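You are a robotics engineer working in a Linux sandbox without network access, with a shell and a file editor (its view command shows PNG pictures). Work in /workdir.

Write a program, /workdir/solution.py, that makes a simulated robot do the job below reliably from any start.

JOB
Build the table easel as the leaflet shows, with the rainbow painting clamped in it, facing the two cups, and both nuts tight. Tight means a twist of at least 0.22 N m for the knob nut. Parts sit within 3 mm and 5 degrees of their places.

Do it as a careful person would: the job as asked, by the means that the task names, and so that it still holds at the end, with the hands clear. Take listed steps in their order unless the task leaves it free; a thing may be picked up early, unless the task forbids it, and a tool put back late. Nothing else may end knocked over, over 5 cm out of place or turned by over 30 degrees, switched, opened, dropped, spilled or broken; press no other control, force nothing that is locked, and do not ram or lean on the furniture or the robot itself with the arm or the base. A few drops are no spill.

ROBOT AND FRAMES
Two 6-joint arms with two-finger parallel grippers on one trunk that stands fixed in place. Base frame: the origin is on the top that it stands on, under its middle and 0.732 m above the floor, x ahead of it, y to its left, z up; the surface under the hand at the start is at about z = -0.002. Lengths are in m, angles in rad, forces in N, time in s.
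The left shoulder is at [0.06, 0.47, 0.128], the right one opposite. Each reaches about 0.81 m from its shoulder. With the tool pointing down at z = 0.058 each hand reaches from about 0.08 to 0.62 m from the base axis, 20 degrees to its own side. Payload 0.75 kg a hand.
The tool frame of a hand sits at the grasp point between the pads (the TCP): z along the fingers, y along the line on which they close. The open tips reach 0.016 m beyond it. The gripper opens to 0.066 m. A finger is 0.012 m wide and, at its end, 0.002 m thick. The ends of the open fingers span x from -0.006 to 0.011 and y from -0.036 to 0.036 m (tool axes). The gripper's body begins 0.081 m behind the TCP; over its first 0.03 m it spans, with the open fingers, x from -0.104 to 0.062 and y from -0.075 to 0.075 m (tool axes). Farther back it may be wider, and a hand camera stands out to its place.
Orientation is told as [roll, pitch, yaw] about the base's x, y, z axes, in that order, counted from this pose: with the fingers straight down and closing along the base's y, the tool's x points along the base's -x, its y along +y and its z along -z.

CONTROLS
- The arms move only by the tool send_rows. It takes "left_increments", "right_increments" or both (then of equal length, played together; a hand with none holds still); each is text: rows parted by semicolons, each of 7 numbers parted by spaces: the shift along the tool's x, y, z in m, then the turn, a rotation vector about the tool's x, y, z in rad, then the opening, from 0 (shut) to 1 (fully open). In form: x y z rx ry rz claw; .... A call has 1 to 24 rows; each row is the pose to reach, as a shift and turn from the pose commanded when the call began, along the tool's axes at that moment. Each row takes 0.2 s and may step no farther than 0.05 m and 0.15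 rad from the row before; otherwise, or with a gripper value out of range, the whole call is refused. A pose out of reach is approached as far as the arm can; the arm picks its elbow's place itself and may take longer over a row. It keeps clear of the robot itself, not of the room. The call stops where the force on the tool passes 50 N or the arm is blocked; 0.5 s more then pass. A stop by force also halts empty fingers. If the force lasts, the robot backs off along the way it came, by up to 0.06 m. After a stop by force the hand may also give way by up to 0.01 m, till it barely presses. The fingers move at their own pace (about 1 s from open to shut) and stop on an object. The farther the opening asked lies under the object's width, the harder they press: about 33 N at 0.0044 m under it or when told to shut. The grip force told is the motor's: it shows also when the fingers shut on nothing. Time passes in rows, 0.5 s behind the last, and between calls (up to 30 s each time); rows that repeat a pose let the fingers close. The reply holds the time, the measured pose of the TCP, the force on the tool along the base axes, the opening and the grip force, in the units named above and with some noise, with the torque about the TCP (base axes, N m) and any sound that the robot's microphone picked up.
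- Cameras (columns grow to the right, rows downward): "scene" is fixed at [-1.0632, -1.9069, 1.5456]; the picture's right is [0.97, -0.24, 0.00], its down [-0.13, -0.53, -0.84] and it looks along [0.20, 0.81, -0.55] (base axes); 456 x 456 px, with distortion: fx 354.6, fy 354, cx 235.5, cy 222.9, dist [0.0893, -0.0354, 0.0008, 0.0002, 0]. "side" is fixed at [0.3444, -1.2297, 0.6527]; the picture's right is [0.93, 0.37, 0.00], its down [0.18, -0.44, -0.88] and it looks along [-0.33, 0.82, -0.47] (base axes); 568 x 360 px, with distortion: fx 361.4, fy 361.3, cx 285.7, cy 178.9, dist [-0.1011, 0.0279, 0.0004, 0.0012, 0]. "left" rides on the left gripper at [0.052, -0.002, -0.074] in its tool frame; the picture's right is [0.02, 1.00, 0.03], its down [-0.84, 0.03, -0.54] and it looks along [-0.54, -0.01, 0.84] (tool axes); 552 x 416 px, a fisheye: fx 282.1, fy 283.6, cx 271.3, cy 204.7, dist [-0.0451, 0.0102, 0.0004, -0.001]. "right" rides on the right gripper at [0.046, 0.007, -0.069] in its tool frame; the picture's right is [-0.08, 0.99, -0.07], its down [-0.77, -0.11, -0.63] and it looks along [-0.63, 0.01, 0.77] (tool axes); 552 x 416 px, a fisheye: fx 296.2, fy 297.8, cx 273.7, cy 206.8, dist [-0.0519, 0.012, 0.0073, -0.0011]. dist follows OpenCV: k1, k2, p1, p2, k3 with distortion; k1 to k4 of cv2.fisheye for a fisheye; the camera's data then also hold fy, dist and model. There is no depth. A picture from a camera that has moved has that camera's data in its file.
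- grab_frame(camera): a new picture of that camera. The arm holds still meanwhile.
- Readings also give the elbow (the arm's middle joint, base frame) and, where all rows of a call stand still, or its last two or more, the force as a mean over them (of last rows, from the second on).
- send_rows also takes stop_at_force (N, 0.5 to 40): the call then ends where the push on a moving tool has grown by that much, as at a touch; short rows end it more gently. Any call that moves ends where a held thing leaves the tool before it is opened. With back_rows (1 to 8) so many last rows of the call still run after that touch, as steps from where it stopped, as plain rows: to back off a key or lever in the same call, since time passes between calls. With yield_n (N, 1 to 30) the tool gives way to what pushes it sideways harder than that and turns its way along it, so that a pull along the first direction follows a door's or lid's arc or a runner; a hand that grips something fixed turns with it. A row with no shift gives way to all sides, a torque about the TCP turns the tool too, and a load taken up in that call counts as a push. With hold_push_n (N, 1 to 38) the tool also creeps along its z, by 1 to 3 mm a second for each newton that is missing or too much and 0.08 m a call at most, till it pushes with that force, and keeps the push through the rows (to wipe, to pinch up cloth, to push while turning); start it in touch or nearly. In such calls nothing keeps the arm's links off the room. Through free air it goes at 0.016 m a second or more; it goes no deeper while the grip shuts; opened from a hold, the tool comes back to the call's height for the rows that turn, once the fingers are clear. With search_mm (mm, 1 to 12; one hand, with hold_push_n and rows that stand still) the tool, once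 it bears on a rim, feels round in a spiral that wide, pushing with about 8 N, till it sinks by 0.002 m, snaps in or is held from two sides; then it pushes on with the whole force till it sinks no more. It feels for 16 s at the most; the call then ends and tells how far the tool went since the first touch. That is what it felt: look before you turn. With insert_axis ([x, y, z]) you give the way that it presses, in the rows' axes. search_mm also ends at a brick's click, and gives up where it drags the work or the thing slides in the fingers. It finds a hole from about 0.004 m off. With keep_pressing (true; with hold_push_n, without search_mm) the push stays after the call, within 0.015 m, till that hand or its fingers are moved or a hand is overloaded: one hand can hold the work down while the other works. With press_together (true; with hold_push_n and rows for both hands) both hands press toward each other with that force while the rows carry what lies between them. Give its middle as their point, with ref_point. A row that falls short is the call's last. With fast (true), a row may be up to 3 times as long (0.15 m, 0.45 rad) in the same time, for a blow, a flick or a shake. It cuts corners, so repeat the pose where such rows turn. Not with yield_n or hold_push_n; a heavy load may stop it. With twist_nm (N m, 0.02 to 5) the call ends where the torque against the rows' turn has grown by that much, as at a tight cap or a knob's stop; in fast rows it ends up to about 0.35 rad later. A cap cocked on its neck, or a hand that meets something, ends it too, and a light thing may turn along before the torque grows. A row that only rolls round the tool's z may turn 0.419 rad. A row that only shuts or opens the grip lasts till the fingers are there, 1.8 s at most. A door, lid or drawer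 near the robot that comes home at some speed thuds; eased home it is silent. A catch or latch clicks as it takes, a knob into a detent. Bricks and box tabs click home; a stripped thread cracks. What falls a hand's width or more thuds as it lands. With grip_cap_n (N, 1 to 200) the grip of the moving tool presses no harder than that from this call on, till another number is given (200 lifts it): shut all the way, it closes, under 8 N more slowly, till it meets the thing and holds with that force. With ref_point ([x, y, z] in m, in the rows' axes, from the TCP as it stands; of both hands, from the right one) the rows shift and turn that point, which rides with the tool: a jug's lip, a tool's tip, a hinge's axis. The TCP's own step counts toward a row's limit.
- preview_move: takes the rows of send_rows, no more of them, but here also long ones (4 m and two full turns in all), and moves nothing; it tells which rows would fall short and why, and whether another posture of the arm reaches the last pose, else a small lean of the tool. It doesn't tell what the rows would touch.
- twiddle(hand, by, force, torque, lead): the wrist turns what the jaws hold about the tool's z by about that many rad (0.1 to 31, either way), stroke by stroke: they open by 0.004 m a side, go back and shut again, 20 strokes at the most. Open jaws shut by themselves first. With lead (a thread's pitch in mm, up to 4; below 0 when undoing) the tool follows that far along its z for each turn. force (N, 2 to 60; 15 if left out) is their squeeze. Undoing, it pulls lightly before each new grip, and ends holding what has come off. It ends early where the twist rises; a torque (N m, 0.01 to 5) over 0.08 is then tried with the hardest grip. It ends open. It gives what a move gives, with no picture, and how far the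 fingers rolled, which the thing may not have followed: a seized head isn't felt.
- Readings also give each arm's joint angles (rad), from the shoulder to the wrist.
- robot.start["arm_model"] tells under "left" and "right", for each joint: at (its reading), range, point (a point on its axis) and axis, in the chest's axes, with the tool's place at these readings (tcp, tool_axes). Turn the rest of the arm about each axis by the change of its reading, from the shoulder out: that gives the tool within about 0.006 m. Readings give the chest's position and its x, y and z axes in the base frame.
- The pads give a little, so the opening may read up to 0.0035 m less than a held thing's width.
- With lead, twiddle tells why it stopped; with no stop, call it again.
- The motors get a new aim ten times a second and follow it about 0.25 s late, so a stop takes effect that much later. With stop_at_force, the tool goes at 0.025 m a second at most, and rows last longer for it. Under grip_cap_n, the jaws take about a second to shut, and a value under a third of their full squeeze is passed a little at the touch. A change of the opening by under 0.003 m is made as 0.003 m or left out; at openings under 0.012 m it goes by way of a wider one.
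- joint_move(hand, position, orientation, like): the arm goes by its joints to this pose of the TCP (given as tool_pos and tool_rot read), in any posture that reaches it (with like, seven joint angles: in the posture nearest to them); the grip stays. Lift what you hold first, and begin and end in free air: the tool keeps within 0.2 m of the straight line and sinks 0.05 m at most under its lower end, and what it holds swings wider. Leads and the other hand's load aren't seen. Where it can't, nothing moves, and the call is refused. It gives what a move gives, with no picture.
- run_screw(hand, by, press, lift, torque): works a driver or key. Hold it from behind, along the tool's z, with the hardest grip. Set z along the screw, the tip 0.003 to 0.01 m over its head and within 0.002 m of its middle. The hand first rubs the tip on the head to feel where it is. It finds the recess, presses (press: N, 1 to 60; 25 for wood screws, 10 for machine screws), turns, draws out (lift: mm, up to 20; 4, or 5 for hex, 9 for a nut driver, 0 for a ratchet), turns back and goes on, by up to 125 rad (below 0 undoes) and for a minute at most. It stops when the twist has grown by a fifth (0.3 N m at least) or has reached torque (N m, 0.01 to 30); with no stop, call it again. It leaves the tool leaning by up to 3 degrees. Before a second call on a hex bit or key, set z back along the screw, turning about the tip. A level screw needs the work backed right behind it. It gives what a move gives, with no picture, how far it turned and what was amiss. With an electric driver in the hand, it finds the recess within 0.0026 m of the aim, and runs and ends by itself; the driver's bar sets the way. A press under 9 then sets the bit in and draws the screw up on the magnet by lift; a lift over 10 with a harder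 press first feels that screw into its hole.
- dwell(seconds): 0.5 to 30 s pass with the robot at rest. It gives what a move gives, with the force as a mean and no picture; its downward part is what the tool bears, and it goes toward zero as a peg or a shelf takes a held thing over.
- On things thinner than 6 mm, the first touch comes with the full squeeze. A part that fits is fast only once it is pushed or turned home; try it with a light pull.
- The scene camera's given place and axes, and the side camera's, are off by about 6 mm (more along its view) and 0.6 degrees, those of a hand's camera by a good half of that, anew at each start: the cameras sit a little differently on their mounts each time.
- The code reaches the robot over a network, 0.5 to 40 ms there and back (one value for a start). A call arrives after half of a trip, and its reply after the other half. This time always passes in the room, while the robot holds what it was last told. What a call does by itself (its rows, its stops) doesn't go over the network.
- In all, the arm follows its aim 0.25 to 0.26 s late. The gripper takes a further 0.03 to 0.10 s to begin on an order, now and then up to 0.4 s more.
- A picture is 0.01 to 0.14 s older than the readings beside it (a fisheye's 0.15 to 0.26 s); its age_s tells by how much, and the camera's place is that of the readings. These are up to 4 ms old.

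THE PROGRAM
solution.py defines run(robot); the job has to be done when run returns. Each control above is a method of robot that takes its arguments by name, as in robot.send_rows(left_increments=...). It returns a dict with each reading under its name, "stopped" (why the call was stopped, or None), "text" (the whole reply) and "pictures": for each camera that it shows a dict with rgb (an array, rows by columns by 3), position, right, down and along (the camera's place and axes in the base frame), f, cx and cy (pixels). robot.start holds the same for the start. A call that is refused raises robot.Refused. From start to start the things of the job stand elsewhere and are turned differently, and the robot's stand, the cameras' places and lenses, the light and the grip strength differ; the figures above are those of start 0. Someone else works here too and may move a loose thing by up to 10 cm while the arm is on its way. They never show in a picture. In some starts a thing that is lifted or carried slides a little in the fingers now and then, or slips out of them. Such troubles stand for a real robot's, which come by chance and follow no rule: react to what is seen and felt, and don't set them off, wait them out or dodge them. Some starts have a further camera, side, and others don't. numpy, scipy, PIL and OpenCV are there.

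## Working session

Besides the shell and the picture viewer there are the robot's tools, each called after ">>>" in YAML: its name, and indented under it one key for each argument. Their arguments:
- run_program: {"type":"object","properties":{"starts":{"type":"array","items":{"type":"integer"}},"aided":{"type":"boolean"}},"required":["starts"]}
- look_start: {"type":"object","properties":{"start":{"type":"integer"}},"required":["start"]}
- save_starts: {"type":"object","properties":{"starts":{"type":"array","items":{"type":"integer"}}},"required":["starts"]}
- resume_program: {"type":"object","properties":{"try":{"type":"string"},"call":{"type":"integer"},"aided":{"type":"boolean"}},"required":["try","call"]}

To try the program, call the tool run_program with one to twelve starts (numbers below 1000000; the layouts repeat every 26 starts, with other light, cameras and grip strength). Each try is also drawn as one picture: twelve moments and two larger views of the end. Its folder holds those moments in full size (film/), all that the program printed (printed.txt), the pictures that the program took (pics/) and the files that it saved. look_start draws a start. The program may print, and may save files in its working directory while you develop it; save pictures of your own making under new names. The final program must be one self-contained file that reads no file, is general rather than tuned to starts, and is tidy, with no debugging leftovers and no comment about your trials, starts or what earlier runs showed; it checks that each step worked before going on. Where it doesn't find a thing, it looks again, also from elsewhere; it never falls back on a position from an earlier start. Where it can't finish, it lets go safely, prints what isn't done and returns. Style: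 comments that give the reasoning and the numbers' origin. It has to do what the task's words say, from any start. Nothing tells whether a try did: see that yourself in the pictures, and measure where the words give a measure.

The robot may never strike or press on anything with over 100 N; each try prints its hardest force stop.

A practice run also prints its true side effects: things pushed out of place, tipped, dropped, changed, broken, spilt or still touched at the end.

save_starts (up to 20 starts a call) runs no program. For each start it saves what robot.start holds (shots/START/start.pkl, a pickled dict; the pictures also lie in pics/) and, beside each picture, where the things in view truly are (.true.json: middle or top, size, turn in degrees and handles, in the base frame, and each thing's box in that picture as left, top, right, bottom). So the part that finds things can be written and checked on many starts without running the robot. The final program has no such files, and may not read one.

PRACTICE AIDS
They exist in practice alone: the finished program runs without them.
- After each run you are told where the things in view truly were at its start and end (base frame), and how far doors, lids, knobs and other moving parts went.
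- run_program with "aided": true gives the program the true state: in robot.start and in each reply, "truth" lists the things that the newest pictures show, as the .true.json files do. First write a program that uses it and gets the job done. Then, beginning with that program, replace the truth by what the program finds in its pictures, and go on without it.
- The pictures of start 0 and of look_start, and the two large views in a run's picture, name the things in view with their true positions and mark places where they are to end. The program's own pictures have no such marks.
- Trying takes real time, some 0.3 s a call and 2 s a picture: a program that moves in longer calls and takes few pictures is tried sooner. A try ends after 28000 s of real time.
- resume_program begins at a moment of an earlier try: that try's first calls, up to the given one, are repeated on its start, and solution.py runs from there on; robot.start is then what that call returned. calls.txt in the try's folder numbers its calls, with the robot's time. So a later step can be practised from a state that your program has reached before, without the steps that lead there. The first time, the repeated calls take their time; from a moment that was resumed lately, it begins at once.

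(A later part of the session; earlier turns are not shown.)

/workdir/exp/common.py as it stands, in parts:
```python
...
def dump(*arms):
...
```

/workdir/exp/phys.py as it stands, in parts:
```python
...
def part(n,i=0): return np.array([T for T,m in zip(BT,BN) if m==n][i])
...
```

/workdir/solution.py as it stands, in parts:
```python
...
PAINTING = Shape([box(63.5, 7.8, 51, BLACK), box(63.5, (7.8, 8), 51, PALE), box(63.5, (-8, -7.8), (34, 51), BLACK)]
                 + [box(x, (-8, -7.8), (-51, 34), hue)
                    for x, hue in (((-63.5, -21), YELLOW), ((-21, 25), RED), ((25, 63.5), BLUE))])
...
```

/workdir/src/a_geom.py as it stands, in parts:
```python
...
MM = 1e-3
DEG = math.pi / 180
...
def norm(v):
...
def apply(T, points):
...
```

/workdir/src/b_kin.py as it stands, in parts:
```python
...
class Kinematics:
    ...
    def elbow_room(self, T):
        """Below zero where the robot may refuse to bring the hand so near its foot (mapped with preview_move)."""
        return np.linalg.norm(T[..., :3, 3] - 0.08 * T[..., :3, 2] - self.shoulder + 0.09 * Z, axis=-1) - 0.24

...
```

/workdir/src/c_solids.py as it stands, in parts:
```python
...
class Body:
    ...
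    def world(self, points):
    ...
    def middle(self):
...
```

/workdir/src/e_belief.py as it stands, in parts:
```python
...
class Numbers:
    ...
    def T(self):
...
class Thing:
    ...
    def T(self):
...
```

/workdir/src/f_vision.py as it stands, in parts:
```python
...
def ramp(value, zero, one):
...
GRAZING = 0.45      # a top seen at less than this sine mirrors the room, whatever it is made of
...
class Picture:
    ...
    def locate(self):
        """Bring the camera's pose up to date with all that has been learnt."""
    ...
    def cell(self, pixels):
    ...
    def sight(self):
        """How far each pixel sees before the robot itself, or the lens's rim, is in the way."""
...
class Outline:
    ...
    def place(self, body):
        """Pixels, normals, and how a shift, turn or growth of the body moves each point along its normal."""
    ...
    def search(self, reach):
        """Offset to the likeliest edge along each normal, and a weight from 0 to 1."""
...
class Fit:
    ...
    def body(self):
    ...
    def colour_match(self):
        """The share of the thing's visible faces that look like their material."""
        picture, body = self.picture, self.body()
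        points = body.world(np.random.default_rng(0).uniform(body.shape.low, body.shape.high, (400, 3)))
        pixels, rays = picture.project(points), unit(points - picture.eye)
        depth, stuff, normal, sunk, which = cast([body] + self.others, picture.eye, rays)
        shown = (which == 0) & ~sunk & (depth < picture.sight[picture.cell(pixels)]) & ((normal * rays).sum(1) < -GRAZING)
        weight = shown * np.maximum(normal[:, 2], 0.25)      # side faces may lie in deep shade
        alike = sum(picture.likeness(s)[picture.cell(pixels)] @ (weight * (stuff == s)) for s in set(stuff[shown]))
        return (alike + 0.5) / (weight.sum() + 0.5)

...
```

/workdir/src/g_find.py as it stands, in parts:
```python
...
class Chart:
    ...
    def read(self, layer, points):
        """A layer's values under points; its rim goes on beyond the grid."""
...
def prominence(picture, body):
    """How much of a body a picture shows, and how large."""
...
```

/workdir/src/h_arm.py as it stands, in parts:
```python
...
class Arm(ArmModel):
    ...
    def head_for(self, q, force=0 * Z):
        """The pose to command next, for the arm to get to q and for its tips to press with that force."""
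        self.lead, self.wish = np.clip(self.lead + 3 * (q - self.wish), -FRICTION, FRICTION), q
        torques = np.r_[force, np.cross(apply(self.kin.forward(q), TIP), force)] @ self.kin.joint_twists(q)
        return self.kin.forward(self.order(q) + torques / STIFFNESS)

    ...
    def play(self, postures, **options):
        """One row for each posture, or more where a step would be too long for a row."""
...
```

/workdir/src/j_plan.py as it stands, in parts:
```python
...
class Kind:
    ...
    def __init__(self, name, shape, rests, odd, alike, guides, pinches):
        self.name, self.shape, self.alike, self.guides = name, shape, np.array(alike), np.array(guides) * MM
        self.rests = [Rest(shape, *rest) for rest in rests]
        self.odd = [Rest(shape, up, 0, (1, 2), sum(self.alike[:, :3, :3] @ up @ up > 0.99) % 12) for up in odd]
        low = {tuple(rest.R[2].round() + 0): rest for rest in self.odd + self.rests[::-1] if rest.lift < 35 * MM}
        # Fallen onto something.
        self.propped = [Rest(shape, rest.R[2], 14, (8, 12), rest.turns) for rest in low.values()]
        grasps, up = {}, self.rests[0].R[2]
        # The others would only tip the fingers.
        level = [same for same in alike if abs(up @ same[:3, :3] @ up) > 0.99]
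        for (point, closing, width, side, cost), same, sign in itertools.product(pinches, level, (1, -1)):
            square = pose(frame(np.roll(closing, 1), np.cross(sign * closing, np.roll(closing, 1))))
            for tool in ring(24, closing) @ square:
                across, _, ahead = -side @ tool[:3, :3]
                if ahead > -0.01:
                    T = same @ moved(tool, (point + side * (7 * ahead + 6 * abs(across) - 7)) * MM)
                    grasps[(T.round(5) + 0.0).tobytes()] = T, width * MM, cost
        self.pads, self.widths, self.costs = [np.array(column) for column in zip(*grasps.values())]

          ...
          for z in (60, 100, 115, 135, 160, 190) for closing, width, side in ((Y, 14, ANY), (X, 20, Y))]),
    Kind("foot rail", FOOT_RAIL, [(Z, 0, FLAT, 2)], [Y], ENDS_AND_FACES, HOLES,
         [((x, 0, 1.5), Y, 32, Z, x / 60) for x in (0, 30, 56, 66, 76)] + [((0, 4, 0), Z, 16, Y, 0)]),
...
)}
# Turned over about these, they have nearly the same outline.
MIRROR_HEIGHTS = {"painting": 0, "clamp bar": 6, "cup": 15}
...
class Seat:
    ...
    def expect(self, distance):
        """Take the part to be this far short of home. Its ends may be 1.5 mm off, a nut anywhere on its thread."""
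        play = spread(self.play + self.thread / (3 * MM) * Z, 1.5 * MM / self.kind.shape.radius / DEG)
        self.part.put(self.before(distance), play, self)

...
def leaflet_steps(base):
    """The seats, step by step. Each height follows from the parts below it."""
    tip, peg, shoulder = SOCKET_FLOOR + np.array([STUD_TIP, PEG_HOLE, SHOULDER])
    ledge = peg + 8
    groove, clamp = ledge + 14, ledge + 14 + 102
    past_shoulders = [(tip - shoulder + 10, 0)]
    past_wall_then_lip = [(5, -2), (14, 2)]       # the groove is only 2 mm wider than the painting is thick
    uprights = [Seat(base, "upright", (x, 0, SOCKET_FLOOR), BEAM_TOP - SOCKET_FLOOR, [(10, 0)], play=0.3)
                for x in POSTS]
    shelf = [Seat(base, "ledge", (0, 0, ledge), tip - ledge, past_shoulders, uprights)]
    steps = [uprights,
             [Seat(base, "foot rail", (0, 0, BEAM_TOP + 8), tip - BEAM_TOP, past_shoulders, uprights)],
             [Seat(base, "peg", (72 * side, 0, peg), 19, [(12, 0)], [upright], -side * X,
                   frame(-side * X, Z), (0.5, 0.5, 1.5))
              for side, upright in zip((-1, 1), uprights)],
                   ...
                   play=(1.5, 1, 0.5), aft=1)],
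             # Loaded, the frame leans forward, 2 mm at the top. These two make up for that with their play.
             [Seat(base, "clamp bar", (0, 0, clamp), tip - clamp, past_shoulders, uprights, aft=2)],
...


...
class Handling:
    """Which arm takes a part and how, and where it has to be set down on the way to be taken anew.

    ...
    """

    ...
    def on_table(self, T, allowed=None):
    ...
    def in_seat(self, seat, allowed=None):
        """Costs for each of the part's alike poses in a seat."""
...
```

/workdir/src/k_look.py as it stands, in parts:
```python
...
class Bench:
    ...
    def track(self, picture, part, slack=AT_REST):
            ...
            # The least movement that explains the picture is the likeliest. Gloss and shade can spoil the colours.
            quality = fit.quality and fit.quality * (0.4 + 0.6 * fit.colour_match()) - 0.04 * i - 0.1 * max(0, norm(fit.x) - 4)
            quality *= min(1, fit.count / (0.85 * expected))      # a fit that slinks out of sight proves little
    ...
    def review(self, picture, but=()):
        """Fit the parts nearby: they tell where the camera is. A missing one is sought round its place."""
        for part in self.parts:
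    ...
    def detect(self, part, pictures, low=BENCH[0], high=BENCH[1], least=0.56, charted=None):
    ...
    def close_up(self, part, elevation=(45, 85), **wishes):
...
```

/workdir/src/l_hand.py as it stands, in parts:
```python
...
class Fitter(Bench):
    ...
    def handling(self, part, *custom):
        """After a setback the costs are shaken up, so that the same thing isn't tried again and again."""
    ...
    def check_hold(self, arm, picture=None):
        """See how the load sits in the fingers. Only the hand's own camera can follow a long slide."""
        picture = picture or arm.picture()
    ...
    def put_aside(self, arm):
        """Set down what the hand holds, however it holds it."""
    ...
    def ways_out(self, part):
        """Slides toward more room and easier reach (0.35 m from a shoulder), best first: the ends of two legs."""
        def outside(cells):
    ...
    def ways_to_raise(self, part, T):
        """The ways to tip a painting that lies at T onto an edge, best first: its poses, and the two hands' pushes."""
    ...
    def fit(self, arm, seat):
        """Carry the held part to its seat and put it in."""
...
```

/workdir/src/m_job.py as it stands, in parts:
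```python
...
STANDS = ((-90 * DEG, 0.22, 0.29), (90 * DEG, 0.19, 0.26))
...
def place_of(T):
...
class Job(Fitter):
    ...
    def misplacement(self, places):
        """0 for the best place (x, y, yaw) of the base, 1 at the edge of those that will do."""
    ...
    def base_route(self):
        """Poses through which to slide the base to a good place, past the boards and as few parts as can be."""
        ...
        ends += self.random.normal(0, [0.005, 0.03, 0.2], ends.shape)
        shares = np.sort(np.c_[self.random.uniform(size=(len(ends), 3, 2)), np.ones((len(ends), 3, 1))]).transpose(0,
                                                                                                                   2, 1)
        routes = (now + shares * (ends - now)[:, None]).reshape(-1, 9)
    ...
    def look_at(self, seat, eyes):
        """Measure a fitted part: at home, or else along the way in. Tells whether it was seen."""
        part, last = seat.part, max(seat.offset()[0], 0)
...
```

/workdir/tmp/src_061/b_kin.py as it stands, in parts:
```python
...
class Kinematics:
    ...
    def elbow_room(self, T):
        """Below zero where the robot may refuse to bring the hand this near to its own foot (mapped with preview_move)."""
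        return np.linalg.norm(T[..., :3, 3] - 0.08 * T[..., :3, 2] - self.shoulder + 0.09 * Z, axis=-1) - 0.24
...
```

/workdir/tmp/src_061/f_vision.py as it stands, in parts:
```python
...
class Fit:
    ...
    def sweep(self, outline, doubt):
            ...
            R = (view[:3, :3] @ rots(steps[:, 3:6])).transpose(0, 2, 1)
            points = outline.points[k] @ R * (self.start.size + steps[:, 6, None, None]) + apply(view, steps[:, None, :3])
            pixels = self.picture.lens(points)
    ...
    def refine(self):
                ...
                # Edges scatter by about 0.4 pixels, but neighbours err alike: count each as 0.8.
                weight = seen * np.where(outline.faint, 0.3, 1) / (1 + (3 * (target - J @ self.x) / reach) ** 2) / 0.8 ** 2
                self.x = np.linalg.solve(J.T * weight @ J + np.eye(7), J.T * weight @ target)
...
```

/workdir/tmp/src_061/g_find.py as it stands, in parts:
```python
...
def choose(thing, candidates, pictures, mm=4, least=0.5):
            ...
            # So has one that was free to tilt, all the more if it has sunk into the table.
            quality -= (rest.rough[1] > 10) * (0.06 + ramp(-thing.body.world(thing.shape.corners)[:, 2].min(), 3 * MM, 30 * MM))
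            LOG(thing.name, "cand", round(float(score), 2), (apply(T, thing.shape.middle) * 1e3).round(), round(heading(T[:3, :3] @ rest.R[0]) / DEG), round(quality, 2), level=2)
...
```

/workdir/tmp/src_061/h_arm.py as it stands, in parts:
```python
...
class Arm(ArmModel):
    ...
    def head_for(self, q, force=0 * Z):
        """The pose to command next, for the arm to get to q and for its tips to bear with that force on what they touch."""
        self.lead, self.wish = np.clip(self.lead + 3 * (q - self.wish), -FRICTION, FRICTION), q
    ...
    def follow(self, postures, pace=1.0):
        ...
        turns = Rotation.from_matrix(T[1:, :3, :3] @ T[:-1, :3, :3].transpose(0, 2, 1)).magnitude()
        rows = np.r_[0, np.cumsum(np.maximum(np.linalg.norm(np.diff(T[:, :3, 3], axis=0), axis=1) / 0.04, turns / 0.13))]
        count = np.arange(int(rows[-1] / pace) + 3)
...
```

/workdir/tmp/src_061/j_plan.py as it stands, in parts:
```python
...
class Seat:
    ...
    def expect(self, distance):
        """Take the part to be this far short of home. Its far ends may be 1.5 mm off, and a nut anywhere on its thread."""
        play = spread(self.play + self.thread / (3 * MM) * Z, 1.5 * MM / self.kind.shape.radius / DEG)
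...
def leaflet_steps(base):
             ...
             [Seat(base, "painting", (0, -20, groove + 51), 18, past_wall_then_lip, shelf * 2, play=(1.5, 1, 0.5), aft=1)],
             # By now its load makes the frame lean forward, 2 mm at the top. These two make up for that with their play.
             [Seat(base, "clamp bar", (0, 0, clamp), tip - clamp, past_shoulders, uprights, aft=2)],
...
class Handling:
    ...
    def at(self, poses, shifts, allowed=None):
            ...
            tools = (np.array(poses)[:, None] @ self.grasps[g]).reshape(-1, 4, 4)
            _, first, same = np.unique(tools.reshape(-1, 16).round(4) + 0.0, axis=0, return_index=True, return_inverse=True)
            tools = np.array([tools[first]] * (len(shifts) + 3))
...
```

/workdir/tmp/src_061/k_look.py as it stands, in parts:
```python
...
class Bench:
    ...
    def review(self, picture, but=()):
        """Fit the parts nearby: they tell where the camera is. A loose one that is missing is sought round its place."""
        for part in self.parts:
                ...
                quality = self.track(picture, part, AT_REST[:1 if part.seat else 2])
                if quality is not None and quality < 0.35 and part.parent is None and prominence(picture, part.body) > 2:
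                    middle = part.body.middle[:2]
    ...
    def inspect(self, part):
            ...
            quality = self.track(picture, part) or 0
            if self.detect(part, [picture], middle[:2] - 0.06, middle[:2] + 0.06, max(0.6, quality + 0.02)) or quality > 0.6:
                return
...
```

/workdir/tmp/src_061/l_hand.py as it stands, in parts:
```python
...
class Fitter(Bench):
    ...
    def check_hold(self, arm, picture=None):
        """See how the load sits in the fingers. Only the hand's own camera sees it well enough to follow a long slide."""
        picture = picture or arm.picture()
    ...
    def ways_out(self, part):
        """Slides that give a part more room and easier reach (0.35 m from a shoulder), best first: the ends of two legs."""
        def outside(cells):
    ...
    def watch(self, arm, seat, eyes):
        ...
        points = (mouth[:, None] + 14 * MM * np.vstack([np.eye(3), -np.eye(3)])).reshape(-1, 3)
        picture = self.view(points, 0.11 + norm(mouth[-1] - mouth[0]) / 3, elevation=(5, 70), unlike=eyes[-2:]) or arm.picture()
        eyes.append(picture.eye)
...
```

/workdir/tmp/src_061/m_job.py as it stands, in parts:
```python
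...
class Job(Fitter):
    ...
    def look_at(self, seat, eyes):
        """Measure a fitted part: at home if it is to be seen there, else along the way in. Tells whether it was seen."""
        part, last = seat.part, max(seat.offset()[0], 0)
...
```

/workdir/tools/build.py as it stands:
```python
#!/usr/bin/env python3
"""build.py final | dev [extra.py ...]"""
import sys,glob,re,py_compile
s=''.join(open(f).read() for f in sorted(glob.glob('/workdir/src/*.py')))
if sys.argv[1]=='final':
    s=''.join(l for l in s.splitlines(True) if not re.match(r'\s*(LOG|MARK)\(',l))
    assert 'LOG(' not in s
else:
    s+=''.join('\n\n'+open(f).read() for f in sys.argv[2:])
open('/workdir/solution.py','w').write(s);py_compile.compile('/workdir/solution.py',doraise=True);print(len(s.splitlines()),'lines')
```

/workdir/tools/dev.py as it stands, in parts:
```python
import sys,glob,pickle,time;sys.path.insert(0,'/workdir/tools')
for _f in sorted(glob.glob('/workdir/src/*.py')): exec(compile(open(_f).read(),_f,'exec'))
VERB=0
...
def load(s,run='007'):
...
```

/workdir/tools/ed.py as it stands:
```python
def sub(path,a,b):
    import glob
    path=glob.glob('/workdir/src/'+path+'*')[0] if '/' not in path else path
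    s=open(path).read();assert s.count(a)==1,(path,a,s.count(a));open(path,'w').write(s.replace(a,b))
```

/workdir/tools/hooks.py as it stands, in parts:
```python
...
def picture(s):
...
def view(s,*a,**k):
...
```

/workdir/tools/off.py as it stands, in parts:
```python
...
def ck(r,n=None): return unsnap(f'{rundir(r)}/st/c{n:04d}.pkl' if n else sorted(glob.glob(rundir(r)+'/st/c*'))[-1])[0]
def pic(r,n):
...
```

```bash
cd /workdir && cat > tmp/wrap.py <<'E'
import glob,re,ast
from ed import sub
for f,a,b in [('b_','Below zero where the robot may refuse to bring the hand this near to its own foot (mapped with preview_move).','Below zero where the robot may refuse to bring the hand so near its foot (mapped with preview_move).'),
('h_','The pose to command next, for the arm to get to q and for its tips to bear with that force on what they touch.','The pose to command next, for the arm to get to q and for its tips to press with that force.'),
('j_','Take the part to be this far short of home. Its far ends may be 1.5 mm off, and a nut anywhere on its thread.','Take the part to be this far short of home. Its ends may be 1.5 mm off, a nut anywhere on its thread.'),
('j_','By now its load makes the frame lean forward, 2 mm at the top. These two make up for that with their play.','Loaded, the frame leans forward, 2 mm at the top. These two make up for that with their play.'),
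('k_','A loose one that is missing is sought round its place.','A missing one is sought round its place.'),
('l_',"Only the hand's own camera sees it well enough to follow a long slide.","Only the hand's own camera can follow a long slide."),
('l_','Slides that give a part more room and easier reach (0.35 m from a shoulder), best first: the ends of two legs.','Slides toward more room and easier reach (0.35 m from a shoulder), best first: the ends of two legs.'),
('m_','Measure a fitted part: at home if it is to be seen there, else along the way in. Tells whether it was seen.','Measure a fitted part: at home, or else along the way in. Tells whether it was seen.')]:
    try: sub(f,a,b)
    except Exception as e: print('skip',a[:30])
def wrap(l):
    ind=len(l)-len(l.lstrip());m=re.search(r' {3,}# (.*)',l)
    if m: return [' '*ind+'# '+m[1][0].upper()+m[1][1:]+'.',l[:m.start()]]
    st,best=[],None
    for i,c in enumerate(l):
        if c in '([{': st.append(i)
        elif c in ')]}' and st: st.pop()
        elif c==' ' and st and i<=120 and (l[i-1]==',' or re.match(r'(for|if|or|and|\+|-) ',l[i+1:])):
            if st[-1]+len(l)-i<=120:
                k=(len(st),not l[i+1:].startswith('for ') or ' for ' in l[st[-1]:i],l[i-1]!=',',abs(i-95))
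                if best is None or k<best[0]: best=k,[l[:i],' '*(st[-1]+1)+l[i+1:]]
    return best[1] if best else [l]
for f in sorted(glob.glob('src/*.py')):
    s=open(f).read();o=[]
    for l in s.split('\n'):
        w=wrap(l) if len(l)>120 and not l.strip().startswith('LOG') else [l]
        if len(l)>120 and not l.strip().startswith('LOG'): print(f[4],w[0].strip()[-28:],'//',w[-1].strip()[:28] if len(w)>1 else 'NONE')
        o+=w
    t='\n'.join(o);assert ast.dump(ast.parse(s))==ast.dump(ast.parse(t));open(f,'w').write(t)
E
tools/py tmp/wrap.py
```

```text
a best, np.repeat(best, 25, 0) // + share * random.normal(0, s
f , None, None]) + apply(view, // steps[:, None, :3])
f np.where(outline.faint, 0.3, // 1) / (1 + (3 * (target - J @
f l * rays).sum(1) < -GRAZING) // NONE
g  or abs(wrap(yaw - a)) > 0.7 // for _, p, a in chosen):
g .shape.corners)[:, 2].min(), // 3 * MM, 30 * MM))
h rows = np.r_[0, // np.cumsum(np.maximum(np.lina
i res[..., 2] - BOARD_TOP, 0), // self.ground.chart.read(self.
i ndom.choice([start, end], n) // + random.normal(size=(n, 6))
j # Fallen onto something. // self.propped = [Rest(shape, 
j  would only tip the fingers. // level = [same for same in al
j Z, width, np.sign(y) * Y, 2) // for x in (0, -76, 76) for y,
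j ), Y, 16, ANY, abs(x) / 100) // for x in (0, -26, 26, -52, 5
j ave nearly the same outline. // MIRROR_HEIGHTS = {"painting"
j @ (host.part.jacobian() - J) // for host, point in zip(self.
j _FLOOR, [(10, 0)], play=0.3) // for x in POSTS]
j , 0)], [upright], -side * X, // frame(-side * X, Z), (0.5, 0
j st_wall_then_lip, shelf * 2, // play=(1.5, 1, 0.5), aft=1)],
j , axis=0, return_index=True, // return_inverse=True)
k .1 * max(0, norm(fit.x) - 4) // NONE
k None and prominence(picture, // part.body) > 2:
k ] - 0.06, middle[:2] + 0.06, // max(0.6, quality + 0.02)) or
l ge the kit than the leaflet. // spared = ground.gaps(ground.
l s(out - 0.35) + 0.3 * length // + (np.hypot(*end.T) < 40 * M
l useful = (legs // for legs, T in zip(ways, end
l face + end) - 14 * MM * end) // for face in (side, -side)]
l [0]) / 3, elevation=(5, 70), // unlike=eyes[-2:]) or arm.pic
l , 1]) or self.close_up(part, // (20, 50), side=-part.T[:3, 1
m yaw - facing) / (20 * DEG)], // axis=0)
m cos(yaw)) - kin.shoulder[0], // abs(y) - post * abs(np.sin(y
m ends), 3, 1))]).transpose(0, // 2, 1)
m , T, 1.3 * self.belief.size) // for T in route[::2]])
```

```bash
cd /workdir && cat > tmp/e.py <<'E'
import re,glob
def ws(f,a,b):
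    p=glob.glob(f'src/{f}*')[0];s=open(p).read();r=r'\s+'.join(map(re.escape,a.split()))
    m=list(re.finditer(r,s));assert len(m)==1,(a,len(m));m=m[0]
    ind=re.match(r' *',s[s.rfind('\n',0,m.start())+1:])[0]
    open(p,'w').write(s[:m.start()]+b.replace('\n','\n'+ind)+s[m.end():])
ws('f_','points = outline.points[k] @ R * (self.start.size + steps[:, 6, None, None]) + apply(view, steps[:, None, :3])',
 'sizes = self.start.size + steps[:, 6, None, None]\npoints = outline.points[k] @ R * sizes + apply(view, steps[:, None, :3])')
ws('f_','weight = seen * np.where(outline.faint, 0.3, 1) / (1 + (3 * (target - J @ self.x) / reach) ** 2) / 0.8 ** 2',
 'stray = 3 * (target - J @ self.x) / reach\nweight = seen * np.where(outline.faint, 0.3, 1) / (1 + stray ** 2) / 0.8 ** 2')
ws('f_','(depth < picture.sight[picture.cell(pixels)]) & ((normal * rays).sum(1) < -GRAZING)','(depth < picture.sight[picture.cell(pixels)])\nshown &= (normal * rays).sum(1) < -GRAZING')
ws('g_','quality -= (rest.rough[1] > 10) * (0.06 + ramp(-thing.body.world(thing.shape.corners)[:, 2].min(), 3 * MM, 30 * MM))',
 'sunk = -thing.body.world(thing.shape.corners)[:, 2].min()\nquality -= (rest.rough[1] > 10) * (0.06 + ramp(sunk, 3 * MM, 30 * MM))')
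ws('h_','rows = np.r_[0, np.cumsum(np.maximum(np.linalg.norm(np.diff(T[:, :3, 3], axis=0), axis=1) / 0.04, turns / 0.13))]',
 'shifts = np.linalg.norm(np.diff(T[:, :3, 3], axis=0), axis=1)\nrows = np.r_[0, np.cumsum(np.maximum(shifts / 0.04, turns / 0.13))]')
ws('j_','_, first, same = np.unique(tools.reshape(-1, 16).round(4) + 0.0, axis=0, return_index=True, return_inverse=True)',
 'rounded = tools.reshape(-1, 16).round(4) + 0.0\n_, first, same = np.unique(rounded, axis=0, return_index=True, return_inverse=True)')
ws('k_','quality = fit.quality and fit.quality * (0.4 + 0.6 * fit.colour_match()) - 0.04 * i - 0.1 * max(0, norm(fit.x) - 4)',
 'quality = fit.quality and (fit.quality * (0.4 + 0.6 * fit.colour_match())\n                           - 0.04 * i - 0.1 * max(0, norm(fit.x) - 4))')
ws('k_','if quality is not None and quality < 0.35 and part.parent is None and prominence(picture, part.body) > 2:',
 'absent = quality is not None and quality < 0.35 and prominence(picture, part.body) > 2\nif absent and part.parent is None:')
ws('k_','if self.detect(part, [picture], middle[:2] - 0.06, middle[:2] + 0.06, max(0.6, quality + 0.02)) or quality > 0.6:',
 'better = self.detect(part, [picture], middle[:2] - 0.06, middle[:2] + 0.06, max(0.6, quality + 0.02))\nif better or quality > 0.6:')
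ws('l_','useful = (legs for legs, T in zip(ways, ends) if not','useful = (legs for legs, T in zip(ways, ends)\n          if not')
ws('l_','picture = self.view(points, 0.11 + norm(mouth[-1] - mouth[0]) / 3, elevation=(5, 70), unlike=eyes[-2:]) or arm.picture()',
 'distance = 0.11 + norm(mouth[-1] - mouth[0]) / 3\npicture = self.view(points, distance, elevation=(5, 70), unlike=eyes[-2:]) or arm.picture()')
ws('l_','part = arm.load picture = self.close_up(part, (-5, 20), side=-part.T[:3, 1]) or self.close_up(part, (20, 50), side=-part.T[:3, 1])',
 'part, front = arm.load, -arm.load.T[:3, 1]\npicture = self.close_up(part, (-5, 20), side=front) or self.close_up(part, (20, 50), side=front)')
ws('m_','off = np.min([np.linalg.norm([(2 * x - near - far) / (far - near), y / 0.05, wrap(yaw - facing) / (20 * DEG)], axis=0) for facing, near, far in STANDS], 0)',
 'off = np.linalg.norm([[(2 * x - near - far) / (far - near), y / 0.05, wrap(yaw - facing) / (20 * DEG)]\n                      for facing, near, far in STANDS], axis=1).min(0)')
ws('m_','shares = np.sort(np.c_[self.random.uniform(size=(len(ends), 3, 2)), np.ones((len(ends), 3, 1))]).transpose(0, 2, 1) routes = (now + shares * (ends',
 'shares = np.sort(np.c_[self.random.uniform(size=(len(ends), 3, 2)), np.ones((len(ends), 3, 1))])\nroutes = (now + shares.transpose(0, 2, 1) * (ends')
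ws('j_','# Fallen onto something.','# The same again, fallen onto something.')
ws('j_','# The others would only tip the fingers.','# Only turns about the upright axis give further grasps; the others would just tip the fingers.')
ws('j_','# Turned over about these, they have nearly the same outline.','\n# Turned over about these heights (mm), these parts have nearly the same outline.')
E
tools/py tmp/e.py; grep -n "sizes\b\|stray" src/f_vision.py | cut -c1-110; python3 tools/build.py dev tools/hooks.py exp/j1.py; cat > tmp/t4.py <<'E'
from off import *
job=ck('061_start177');job.setbacks=1;job.park=lambda *a:0;job.set_down=lambda a,T:print('set down',T[:3,3])
job.put_aside(job.arms[1])
job=ck('061_start172',266);job.setbacks=0;part=[p for p in job.parts if p.name=='foot rail'][0];h=job.handling(part);print((h.on_table(part.T)+h.holding+h.in_seat(job.steps['foot rail'][0]).min(0)).min())
p,job,tr=pic('061_start178',204);p.locate();job.check_hold(p.arm,p)
p,job,tr=pic('061_start174',56);job.setbacks=0;part=[p for p in job.parts if p.name=='painting'][0];print(len(job.ways_to_raise(part,part.T)),job.misplacement(place_of(job.base.T)),len(job.base_route()[0]))
E
tools/py tmp/t4.py
```

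```text
252:            sizes = self.start.size + steps[:, 6, None, None]
253:            points = outline.points[k] @ R * sizes + apply(view, steps[:, None, :3])
281:                stray = 3 * (target - J @ self.x) / reach
282:                weight = seen * np.where(outline.faint, 0.3, 1) / (1 + stray ** 2) / 0.8 ** 2
2898 lines
set down [ 0.31 -0.43  0.01]
2.882541185026301
120 0.37174102943884285 21
```

>>> run_program:
  starts: [172,175,177,180,181,184,188]
  aided: true

```text
start 172: the program ran to its end; ended at 3530 s after 2064 calls; force stops 0; side effects: none; picture: runs/062_start172/film.png
truly, at the start (base frame, m): easel base middle [0.388, 0.031, 0.018], turned -84.0 degrees; upright middle [0.305, 0.35, 0.026], turned -178.0 degrees; upright middle [0.37, 0.324, 0.024], turned -77.0 degrees; ledge peg middle [0.147, 0.282, 0.016], turned -176.0 degrees; ledge peg middle [0.153, 0.195, 0.016], turned 4.0 degrees; foot rail middle [0.301, -0.196, 0.008], turned 61.0 degrees; ledge middle [0.143, -0.086, 0.016], turned -95.0 degrees; rainbow painting middle [0.475, 0.331, 0.059], turned -83.0 degrees; clamp bar middle [0.42, -0.172, 0.013], turned -89.0 degrees; head rail middle [0.527, -0.436, 0.006], turned 41.0 degrees; steel cup middle [0.363, -0.431, 0.015], turned 124.0 degrees; steel cup middle [0.121, -0.279, 0.015], turned 172.0 degrees; knob nut middle [0.114, 0.044, 0.007], turned -12.0 degrees; knob nut middle [0.193, 0.039, 0.007], turned 58.0 degrees; clamp rest middle [0.449, -0.158, 0.006], turned -84.0 degrees; peg board middle [0.154, 0.194, 0.005], turned -86.0 degrees
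truly, at the end (base frame, m): easel base middle [0.261, -0.029, 0.018], turned -78.0 degrees; upright middle [0.268, 0.036, 0.132], turned -78.0 degrees; upright middle [0.294, -0.085, 0.132], turned -78.0 degrees; ledge peg middle [0.265, 0.048, 0.075], turned 13.0 degrees; ledge peg middle [0.297, -0.098, 0.075], turned -171.0 degrees; foot rail middle [0.281, -0.024, 0.044], turned 102.0 degrees; ledge middle [0.268, -0.027, 0.098], turned -78.0 degrees; rainbow painting middle [0.262, -0.03, 0.147], turned -78.0 degrees; clamp bar middle [0.268, -0.027, 0.2], turned -78.0 degrees; head rail middle [0.281, -0.024, 0.237], turned 102.0 degrees; steel cup middle [0.214, -0.079, 0.021], turned -98.0 degrees; steel cup middle [0.197, -0.001, 0.021], turned -29.0 degrees; knob nut middle [0.294, -0.086, 0.25], turned -64.0 degrees; knob nut middle [0.268, 0.036, 0.25], turned -74.0 degrees; top block middle [0.288, -0.572, 0.009], turned -139.0 degrees; spacer block middle [0.272, -0.666, 0.015], turned -87.0 degrees
Setback (bring the base within reach): the ledge slipped out of the right hand.
Setback (fit the pegs): the peg isn't in its place.
Setback (fit the head rail): the fingers didn't close on the head rail.
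Setback (fit the nuts): the fingers didn't close on the base.
[] 2064

start 175: the program ran to its end; ended at 3092 s after 2436 calls; force stops 0; side effects: none; picture: runs/062_start175/film.png
truly, at the start (base frame, m): easel base middle [0.381, 0.011, 0.012], turned -87.0 degrees; upright middle [0.324, 0.348, 0.018], turned 176.0 degrees; upright middle [0.371, 0.339, 0.018], turned 175.0 degrees; ledge peg middle [0.357, -0.285, 0.009], turned -162.0 degrees; ledge peg middle [0.333, -0.21, 0.009], turned 17.0 degrees; foot rail middle [0.102, -0.276, 0.001], turned 0.0 degrees; ledge middle [0.196, 0.279, 0.01], turned 97.0 degrees; rainbow painting middle [0.473, 0.231, 0.055], turned 91.0 degrees; clamp bar middle [0.425, -0.254, 0.007], turned -74.0 degrees; head rail middle [0.462, -0.393, -0.001], turned 15.0 degrees; steel cup middle [0.277, -0.384, 0.009], turned -174.0 degrees; steel cup middle [0.201, -0.014, 0.009], turned -97.0 degrees; knob nut middle [0.21, 0.111, 0.0], turned 88.0 degrees; knob nut middle [0.153, 0.078, 0.0], turned -140.0 degrees; peg board middle [0.333, -0.209, -0.002], turned 108.0 degrees; clamp rest middle [0.445, -0.247, -0.001], turned -85.0 degrees
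truly, at the end (base frame, m): easel base middle [0.248, 0.003, 0.012], turned -90.0 degrees; upright middle [0.269, 0.068, 0.132], turned -90.0 degrees; upright middle [0.268, -0.062, 0.132], turned -90.0 degrees; ledge peg middle [0.269, -0.075, 0.072], turned -1.0 degrees; ledge peg middle [0.271, 0.081, 0.072], turned -179.0 degrees; foot rail middle [0.27, 0.003, 0.039], turned 90.0 degrees; ledge middle [0.256, 0.003, 0.097], turned -90.0 degrees; rainbow painting middle [0.248, 0.003, 0.148], turned -90.0 degrees; clamp bar middle [0.254, 0.003, 0.203], turned -90.0 degrees; head rail middle [0.268, 0.002, 0.242], turned -91.0 degrees; steel cup middle [0.189, -0.038, 0.015], turned 35.0 degrees; steel cup middle [0.189, 0.044, 0.015], turned -101.0 degrees; knob nut middle [0.268, 0.068, 0.255], turned -115.0 degrees; drive roller middle [0.398, -0.666, 0.016], turned 144.0 degrees; corner block middle [0.361, 0.678, 0.01], turned -117.0 degrees; top block middle [0.228, -0.664, 0.003], turned -106.0 degrees
Setback (fit the cups): the cup slipped out of the right hand.
[] 2436

start 177: the program ran to its end; ended at 2872 s after 2142 calls; force stops 0; side effects: none; picture: runs/062_start177/film.png
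truly, at the start (base frame, m): easel base middle [0.324, 0.024, 0.012], turned 11.0 degrees; upright middle [0.29, 0.336, 0.019], turned 144.0 degrees; upright middle [0.327, 0.356, 0.019], turned -119.0 degrees; ledge peg middle [0.153, 0.356, 0.01], turned -175.0 degrees; ledge peg middle [0.161, 0.275, 0.01], turned 6.0 degrees; foot rail middle [0.231, -0.386, 0.002], turned 167.0 degrees; ledge middle [0.291, -0.214, 0.01], turned -83.0 degrees; rainbow painting middle [0.416, 0.294, 0.053], turned 115.0 degrees; clamp bar middle [0.389, -0.195, 0.008], turned -82.0 degrees; head rail middle [0.406, -0.402, 0.0], turned -51.0 degrees; steel cup middle [0.17, -0.216, 0.009], turned -31.0 degrees; steel cup middle [0.264, -0.508, 0.009], turned -2.0 degrees; knob nut middle [0.178, -0.116, 0.001], turned -170.0 degrees; knob nut middle [0.158, 0.107, 0.001], turned 94.0 degrees; clamp rest middle [0.391, -0.191, 0.0], turned -85.0 degrees; leaflet middle [0.576, -0.036, 0.126], turned -82.0 degrees
truly, at the end (base frame, m): easel base middle [0.239, -0.024, 0.012], turned 91.0 degrees; upright middle [0.22, -0.087, 0.128], turned -89.0 degrees; upright middle [0.219, 0.039, 0.128], turned -90.0 degrees; ledge peg middle [0.218, 0.051, 0.07], turned 4.0 degrees; foot rail middle [0.218, -0.024, 0.038], turned -89.0 degrees; ledge middle [0.232, -0.024, 0.093], turned 91.0 degrees; rainbow painting middle [0.239, -0.027, 0.142], turned 90.0 degrees; clamp bar middle [0.233, -0.024, 0.196], turned 91.0 degrees; head rail middle [0.22, -0.024, 0.233], turned -89.0 degrees; steel cup middle [0.297, 0.017, 0.015], turned -163.0 degrees; steel cup middle [0.297, -0.063, 0.015], turned -30.0 degrees; knob nut middle [0.22, 0.039, 0.246], turned -112.0 degrees;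 top block middle [0.338, -0.62, 0.004], turned -33.0 degrees; corner block middle [0.259, 0.696, 0.01], turned -111.0 degrees; corner block middle [0.18, 0.683, 0.01], turned -78.0 degrees; spacer block middle [0.278, -0.73, 0.008], turned -47.0 degrees
[] 2142

start 180: the program ran to its end; ended at 3376 s after 2704 calls; force stops 0; side effects: none; picture: runs/062_start180/film.png
truly, at the start (base frame, m): easel base middle [0.407, -0.08, 0.011], turned -4.0 degrees; upright middle [0.359, 0.207, 0.019], turned -155.0 degrees; upright middle [0.397, 0.204, 0.019], turned -163.0 degrees; ledge peg middle [0.213, 0.252, 0.009], turned -176.0 degrees; ledge peg middle [0.219, 0.173, 0.009], turned 4.0 degrees; foot rail middle [0.088, -0.331, 0.002], turned -29.0 degrees; ledge middle [0.324, -0.342, 0.009], turned -96.0 degrees; rainbow painting middle [0.573, 0.137, 0.05], turned -79.0 degrees; clamp bar middle [0.427, -0.307, 0.007], turned -112.0 degrees; head rail middle [0.395, -0.672, 0.0], turned -16.0 degrees; steel cup middle [0.239, -0.213, 0.008], turned 155.0 degrees; steel cup middle [0.211, -0.502, 0.008], turned -47.0 degrees; knob nut middle [0.153, 0.291, 0.001], turned 54.0 degrees; knob nut middle [0.269, -0.028, 0.001], turned 158.0 degrees; peg board middle [0.219, 0.173, -0.001], turned -86.0 degrees; upright board middle [0.372, 0.205, 0.002], turned -89.0 degrees
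truly, at the end (base frame, m): easel base middle [0.238, -0.012, 0.011], turned -82.0 degrees; upright middle [0.248, 0.049, 0.12], turned -82.0 degrees; upright middle [0.264, -0.067, 0.12], turned -82.0 degrees; ledge peg middle [0.248, 0.061, 0.065], turned 13.0 degrees; ledge peg middle [0.267, -0.079, 0.065], turned -173.0 degrees; foot rail middle [0.257, -0.009, 0.036], turned 98.0 degrees; ledge middle [0.244, -0.011, 0.088], turned -82.0 degrees; rainbow painting middle [0.238, -0.014, 0.134], turned -82.0 degrees; clamp bar middle [0.243, -0.011, 0.184], turned -82.0 degrees; head rail middle [0.256, -0.01, 0.219], turned -82.0 degrees; steel cup middle [0.18, 0.019, 0.014], turned -35.0 degrees; steel cup middle [0.19, -0.056, 0.014], turned 166.0 degrees; knob nut middle [0.247, 0.049, 0.231], turned -79.0 degrees; knob nut middle [0.263, -0.068, 0.231], turned 111.0 degrees; long frame batten middle [0.273, 0.687, 0.005], turned -1.0 degrees; short frame batten middle [0.283, 0.759, 0.005], turned 1.0 degrees
[] 2704

start 181: the program ran to its end; ended at 2701 s after 1669 calls; force stops 0; side effects: none; picture: runs/062_start181/film.png
truly, at the start (base frame, m): easel base middle [0.343, 0.079, 0.012], turned -84.0 degrees; upright middle [0.279, 0.338, 0.021], turned -58.0 degrees; upright middle [0.318, 0.343, 0.021], turned -61.0 degrees; ledge peg middle [0.121, 0.301, 0.009], turned -176.0 degrees; ledge peg middle [0.128, 0.218, 0.009], turned 4.0 degrees; foot rail middle [0.394, -0.385, 0.002], turned -9.0 degrees; ledge middle [0.34, -0.206, 0.01], turned -83.0 degrees; rainbow painting middle [0.488, 0.282, 0.054], turned 57.0 degrees; clamp bar middle [0.546, -0.277, 0.001], turned -169.0 degrees; head rail middle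 [0.182, -0.219, 0.0], turned -100.0 degrees; steel cup middle [0.173, -0.033, 0.009], turned -25.0 degrees; steel cup middle [0.097, -0.306, 0.009], turned 62.0 degrees; knob nut middle [0.111, 0.053, 0.001], turned -155.0 degrees; knob nut middle [0.195, 0.165, 0.001], turned -70.0 degrees; clamp rest middle [0.441, -0.136, 0.0], turned 123.0 degrees; upright board middle [0.299, 0.341, 0.002], turned -84.0 degrees
truly, at the end (base frame, m): easel base middle [0.253, -0.001, 0.012], turned -88.0 degrees; upright middle [0.275, -0.064, 0.129], turned -88.0 degrees; upright middle [0.271, 0.063, 0.129], turned -88.0 degrees; ledge peg middle [0.271, 0.076, 0.071], turned 2.0 degrees; ledge peg middle [0.276, -0.077, 0.07], turned -180.0 degrees; foot rail middle [0.274, 0.0, 0.038], turned -88.0 degrees; ledge middle [0.26, -0.001, 0.094], turned -88.0 degrees; rainbow painting middle [0.253, -0.002, 0.144], turned -88.0 degrees; clamp bar middle [0.259, -0.001, 0.198], turned -88.0 degrees; head rail middle [0.272, 0.0, 0.236], turned 92.0 degrees; steel cup middle [0.194, 0.038, 0.015], turned 169.0 degrees; steel cup middle [0.196, -0.043, 0.015], turned -173.0 degrees; knob nut middle [0.27, 0.063, 0.249], turned -145.0 degrees; knob nut middle [0.274, -0.064, 0.249], turned 57.0 degrees; top block middle [0.314, -0.549, 0.003], turned -122.0 degrees; spacer block middle [0.289, -0.699, 0.009], turned -92.0 degrees
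[] 1669

start 184: the program ran to its end; ended at 3046 s after 3759 calls; force stops 0; side effects: none; picture: runs/062_start184/film.png
truly, at the start (base frame, m): easel base middle [0.37, 0.01, 0.013], turned -99.0 degrees; upright middle [0.286, 0.28, 0.021], turned -78.0 degrees; upright middle [0.354, 0.302, 0.018], turned -79.0 degrees; ledge peg middle [0.582, -0.314, 0.01], turned 61.0 degrees; ledge peg middle [0.648, -0.35, 0.01], turned 61.0 degrees; foot rail middle [0.166, 0.189, 0.003], turned -82.0 degrees; ledge middle [0.071, -0.221, 0.011], turned -91.0 degrees; rainbow painting middle [0.463, 0.281, 0.056], turned -94.0 degrees; clamp bar middle [0.418, -0.214, 0.008], turned -94.0 degrees; head rail middle [0.248, -0.511, 0.001], turned 6.0 degrees; steel cup middle [0.16, -0.038, 0.01], turned -85.0 degrees; steel cup middle [0.316, -0.337, 0.01], turned 66.0 degrees; knob nut middle [0.213, 0.014, 0.002], turned -127.0 degrees; clamp rest middle [0.43, -0.2, 0.0], turned -95.0 degrees; leaflet middle [0.625, -0.004, 0.117], turned -88.0 degrees; upright board middle [0.319, 0.296, 0.003], turned -79.0 degrees
truly, at the end (base frame, m): easel base middle [0.253, -0.014, 0.013], turned -84.0 degrees; upright middle [0.28, -0.075, 0.132], turned -84.0 degrees; upright middle [0.266, 0.052, 0.132], turned -84.0 degrees; ledge peg middle [0.266, 0.065, 0.072], turned 12.0 degrees; ledge peg middle [0.283, -0.089, 0.072], turned -176.0 degrees; foot rail middle [0.274, -0.011, 0.04], turned 96.0 degrees; ledge middle [0.26, -0.013, 0.097], turned -84.0 degrees; rainbow painting middle [0.252, -0.014, 0.147], turned -84.0 degrees; clamp bar middle [0.258, -0.013, 0.202], turned -84.0 degrees; head rail middle [0.271, -0.011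, 0.241], turned -85.0 degrees; steel cup middle [0.191, 0.02, 0.016], turned 49.0 degrees; steel cup middle [0.199, -0.061, 0.016], turned -104.0 degrees; knob nut middle [0.265, 0.052, 0.254], turned -46.0 degrees; corner block middle [0.328, 0.665, 0.011], turned -135.0 degrees; corner block middle [0.201, 0.65, 0.011], turned -85.0 degrees; top block middle [0.311, -0.695, 0.005], turned -28.0 degrees
Setback (fit the foot rail): the foot rail slipped out of the left hand.
[] 3759

start 188: the program ran to its end; ended at 2813 s after 1725 calls; force stops 0; side effects: none; picture: runs/062_start188/film.png
truly, at the start (base frame, m): easel base middle [0.409, 0.114, 0.012], turned -91.0 degrees; upright middle [0.352, 0.415, 0.018], turned 3.0 degrees; upright middle [0.426, 0.393, 0.018], turned 175.0 degrees; ledge peg middle [0.253, 0.494, 0.009], turned -177.0 degrees; ledge peg middle [0.258, 0.412, 0.009], turned 4.0 degrees; foot rail middle [0.357, -0.3, 0.001], turned 18.0 degrees; ledge middle [0.225, -0.212, 0.01], turned 169.0 degrees; rainbow painting middle [0.505, 0.334, 0.055], turned 87.0 degrees; clamp bar middle [0.44, -0.105, 0.007], turned -97.0 degrees; head rail middle [0.286, -0.4, -0.001], turned -165.0 degrees; steel cup middle [0.346, -0.128, 0.009], turned 40.0 degrees; steel cup middle [0.19, -0.12, 0.009], turned -156.0 degrees; knob nut middle [0.21, 0.252, 0.0], turned 166.0 degrees; knob nut middle [0.223, 0.148, 0.0], turned -141.0 degrees; clamp rest middle [0.436, -0.116, -0.001], turned -97.0 degrees; upright board middle [0.39, 0.401, 0.0], turned -88.0 degrees
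truly, at the end (base frame, m): easel base middle [0.235, 0.024, 0.012], turned -92.0 degrees; upright middle [0.259, 0.089, 0.134], turned -92.0 degrees; upright middle [0.254, -0.042, 0.134], turned -92.0 degrees; ledge peg middle [0.26, 0.103, 0.073], turned 7.0 degrees; ledge peg middle [0.254, -0.055, 0.073], turned 177.0 degrees; foot rail middle [0.257, 0.023, 0.039], turned 88.0 degrees; ledge middle [0.243, 0.024, 0.098], turned -92.0 degrees; rainbow painting middle [0.235, 0.025, 0.149], turned -92.0 degrees; clamp bar middle [0.242, 0.025, 0.206], turned -92.0 degrees; head rail middle [0.256, 0.024, 0.245], turned 87.0 degrees; steel cup middle [0.173, -0.015, 0.015], turned -164.0 degrees; steel cup middle [0.177, 0.07, 0.015], turned 88.0 degrees; knob nut middle [0.258, 0.089, 0.258], turned -122.0 degrees; knob nut middle [0.253, -0.042, 0.258], turned 44.0 degrees; top block middle [0.256, -0.535, 0.003], turned -89.0 degrees; spacer block middle [0.217, -0.643, 0.007], turned -118.0 degrees
[] 1725
```

```bash
cd /workdir; tools/py tmp/t5.py | tail -9; for s in 172 177 180; do grep -h "look_at painting\|press painting" runs/062_start$s/log.txt | cut -c1-100; done; grep -c "press painting" runs/06[012]*/log.txt | grep -v ":0"
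```

```text
cup 26 [-0.12  0.09 -0.16] [0.91 0.65 0.29]
nut 24 [-0.03 -2.17  0.63] [0.79 1.02 0.29]
head rail 12 [-0.22 -1.73  0.91] [0.77 0.97 0.33]
clamp bar 12 [-0.32 -2.08  0.82] [0.39 0.81 0.22]
painting 19 [-0.11 -1.13 -0.41] [1.35 0.51 0.37]
ledge 12 [-0.2  -0.83 -0.07] [0.25 0.45 0.44]
peg 26 [-0.1  -0.27  0.27] [0.73 0.65 0.4 ]
foot rail 12 [-0.14 -0.22 -0.19] [0.39 0.31 0.35]
upright 24 [-0.09 -1.2  -0.16] [0.45 0.61 0.34]
1| 834 look_at painting 0.86 [-0.05  1.55  2.17] TRUE [ 1.  -1.2 -0.3] tilt 1
1|2041 look_at painting 0.7 [-0.08  0.62  1.  ] TRUE [ 1.2 -0.2 -0.3] tilt 1
1|1091 look_at painting 0.9 [0.07 2.19 1.4 ] TRUE [-3.  -2.1 -0.7] tilt 2
1|1091 press painting right [ 0.94  0.34 -0.  ] 2.1
1|1110 look_at painting 0.81 [-0.1   2.12  1.72] TRUE [ 2.1 -2.9 -0.7] tilt 2
1|2076 look_at painting 0.67 [0.2  2.97 1.31] TRUE [ 3.  -1.  -0.7] tilt 2
1|2076 press painting left [-0.82  0.57  0.  ] 3.0
1|2097 look_at painting 0.84 [5.7  1.85 1.36] TRUE [-2.  -1.  -0.7] tilt 2
1|2101 look_at painting 0.71 [0.06 1.52 1.4 ] TRUE [-2.  -1.  -0.7] tilt 2
1|1096 look_at painting 0.92 [0.11 1.31 1.42] TRUE [-1.1 -1.9  0.2] tilt 2
1|1096 press painting left [ 0.64  0.77 -0.  ] 1.3
1|1120 look_at painting 0.81 [0.09 1.18 1.54] TRUE [ 1.9 -2.1  0.2] tilt 2
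1|2641 look_at painting 0.58 [-0.3   3.26  0.49] TRUE [ 1.  -1.1  0.2] tilt 2
1|2641 press painting right [-0.94  0.34  0.  ] 2.0
1|2661 look_at painting 0.61 [-0.17  2.28  2.2 ] TRUE [-2.1 -1.7  0.2] tilt 2
1|2661 press painting left [ 0.64  0.77 -0.  ] 2.2
1|2682 look_at painting 0.66 [0.03 1.14 1.19] TRUE [ 2.  -1.2  0.2] tilt 2
runs/062_start177/log.txt:2
runs/062_start180/log.txt:3
```

```bash
cd /workdir && cat > tmp/e.py <<'E'
from ed import sub
sub('l_','''            point, far = PAINTING.low * way, abs(off[0])
''','''            point, far = PAINTING.low * way, abs(off[0]) - 1.7 * MM      # leaning, the tips touch that much early
''')
E
tools/py tmp/e.py; python3 tools/build.py final; cp solution.py tmp/final_063.py; (nohup sh -c 'for i in $(seq 400); do free -m | awk "/Mem/{print \$3}"; sleep 10; done' > tmp/mem.txt 2>&1 &) ; tail -12 solution.py
```

```text
2779 lines
                self.setbacks += 1
                self.base.missed = True      # it may have been moved, and everything else goes by it


def run(robot):
    job = Job(robot)
    job.work()
    undone = [name for name, _ in job.plan[:-1]]
    if job.plan:
        job.plan, job.setbacks = job.plan[-1:], 0
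        job.work()
    print("Not done: " + ", ".join(undone) + "." if undone else "The easel is built and both nuts are tight.")
```

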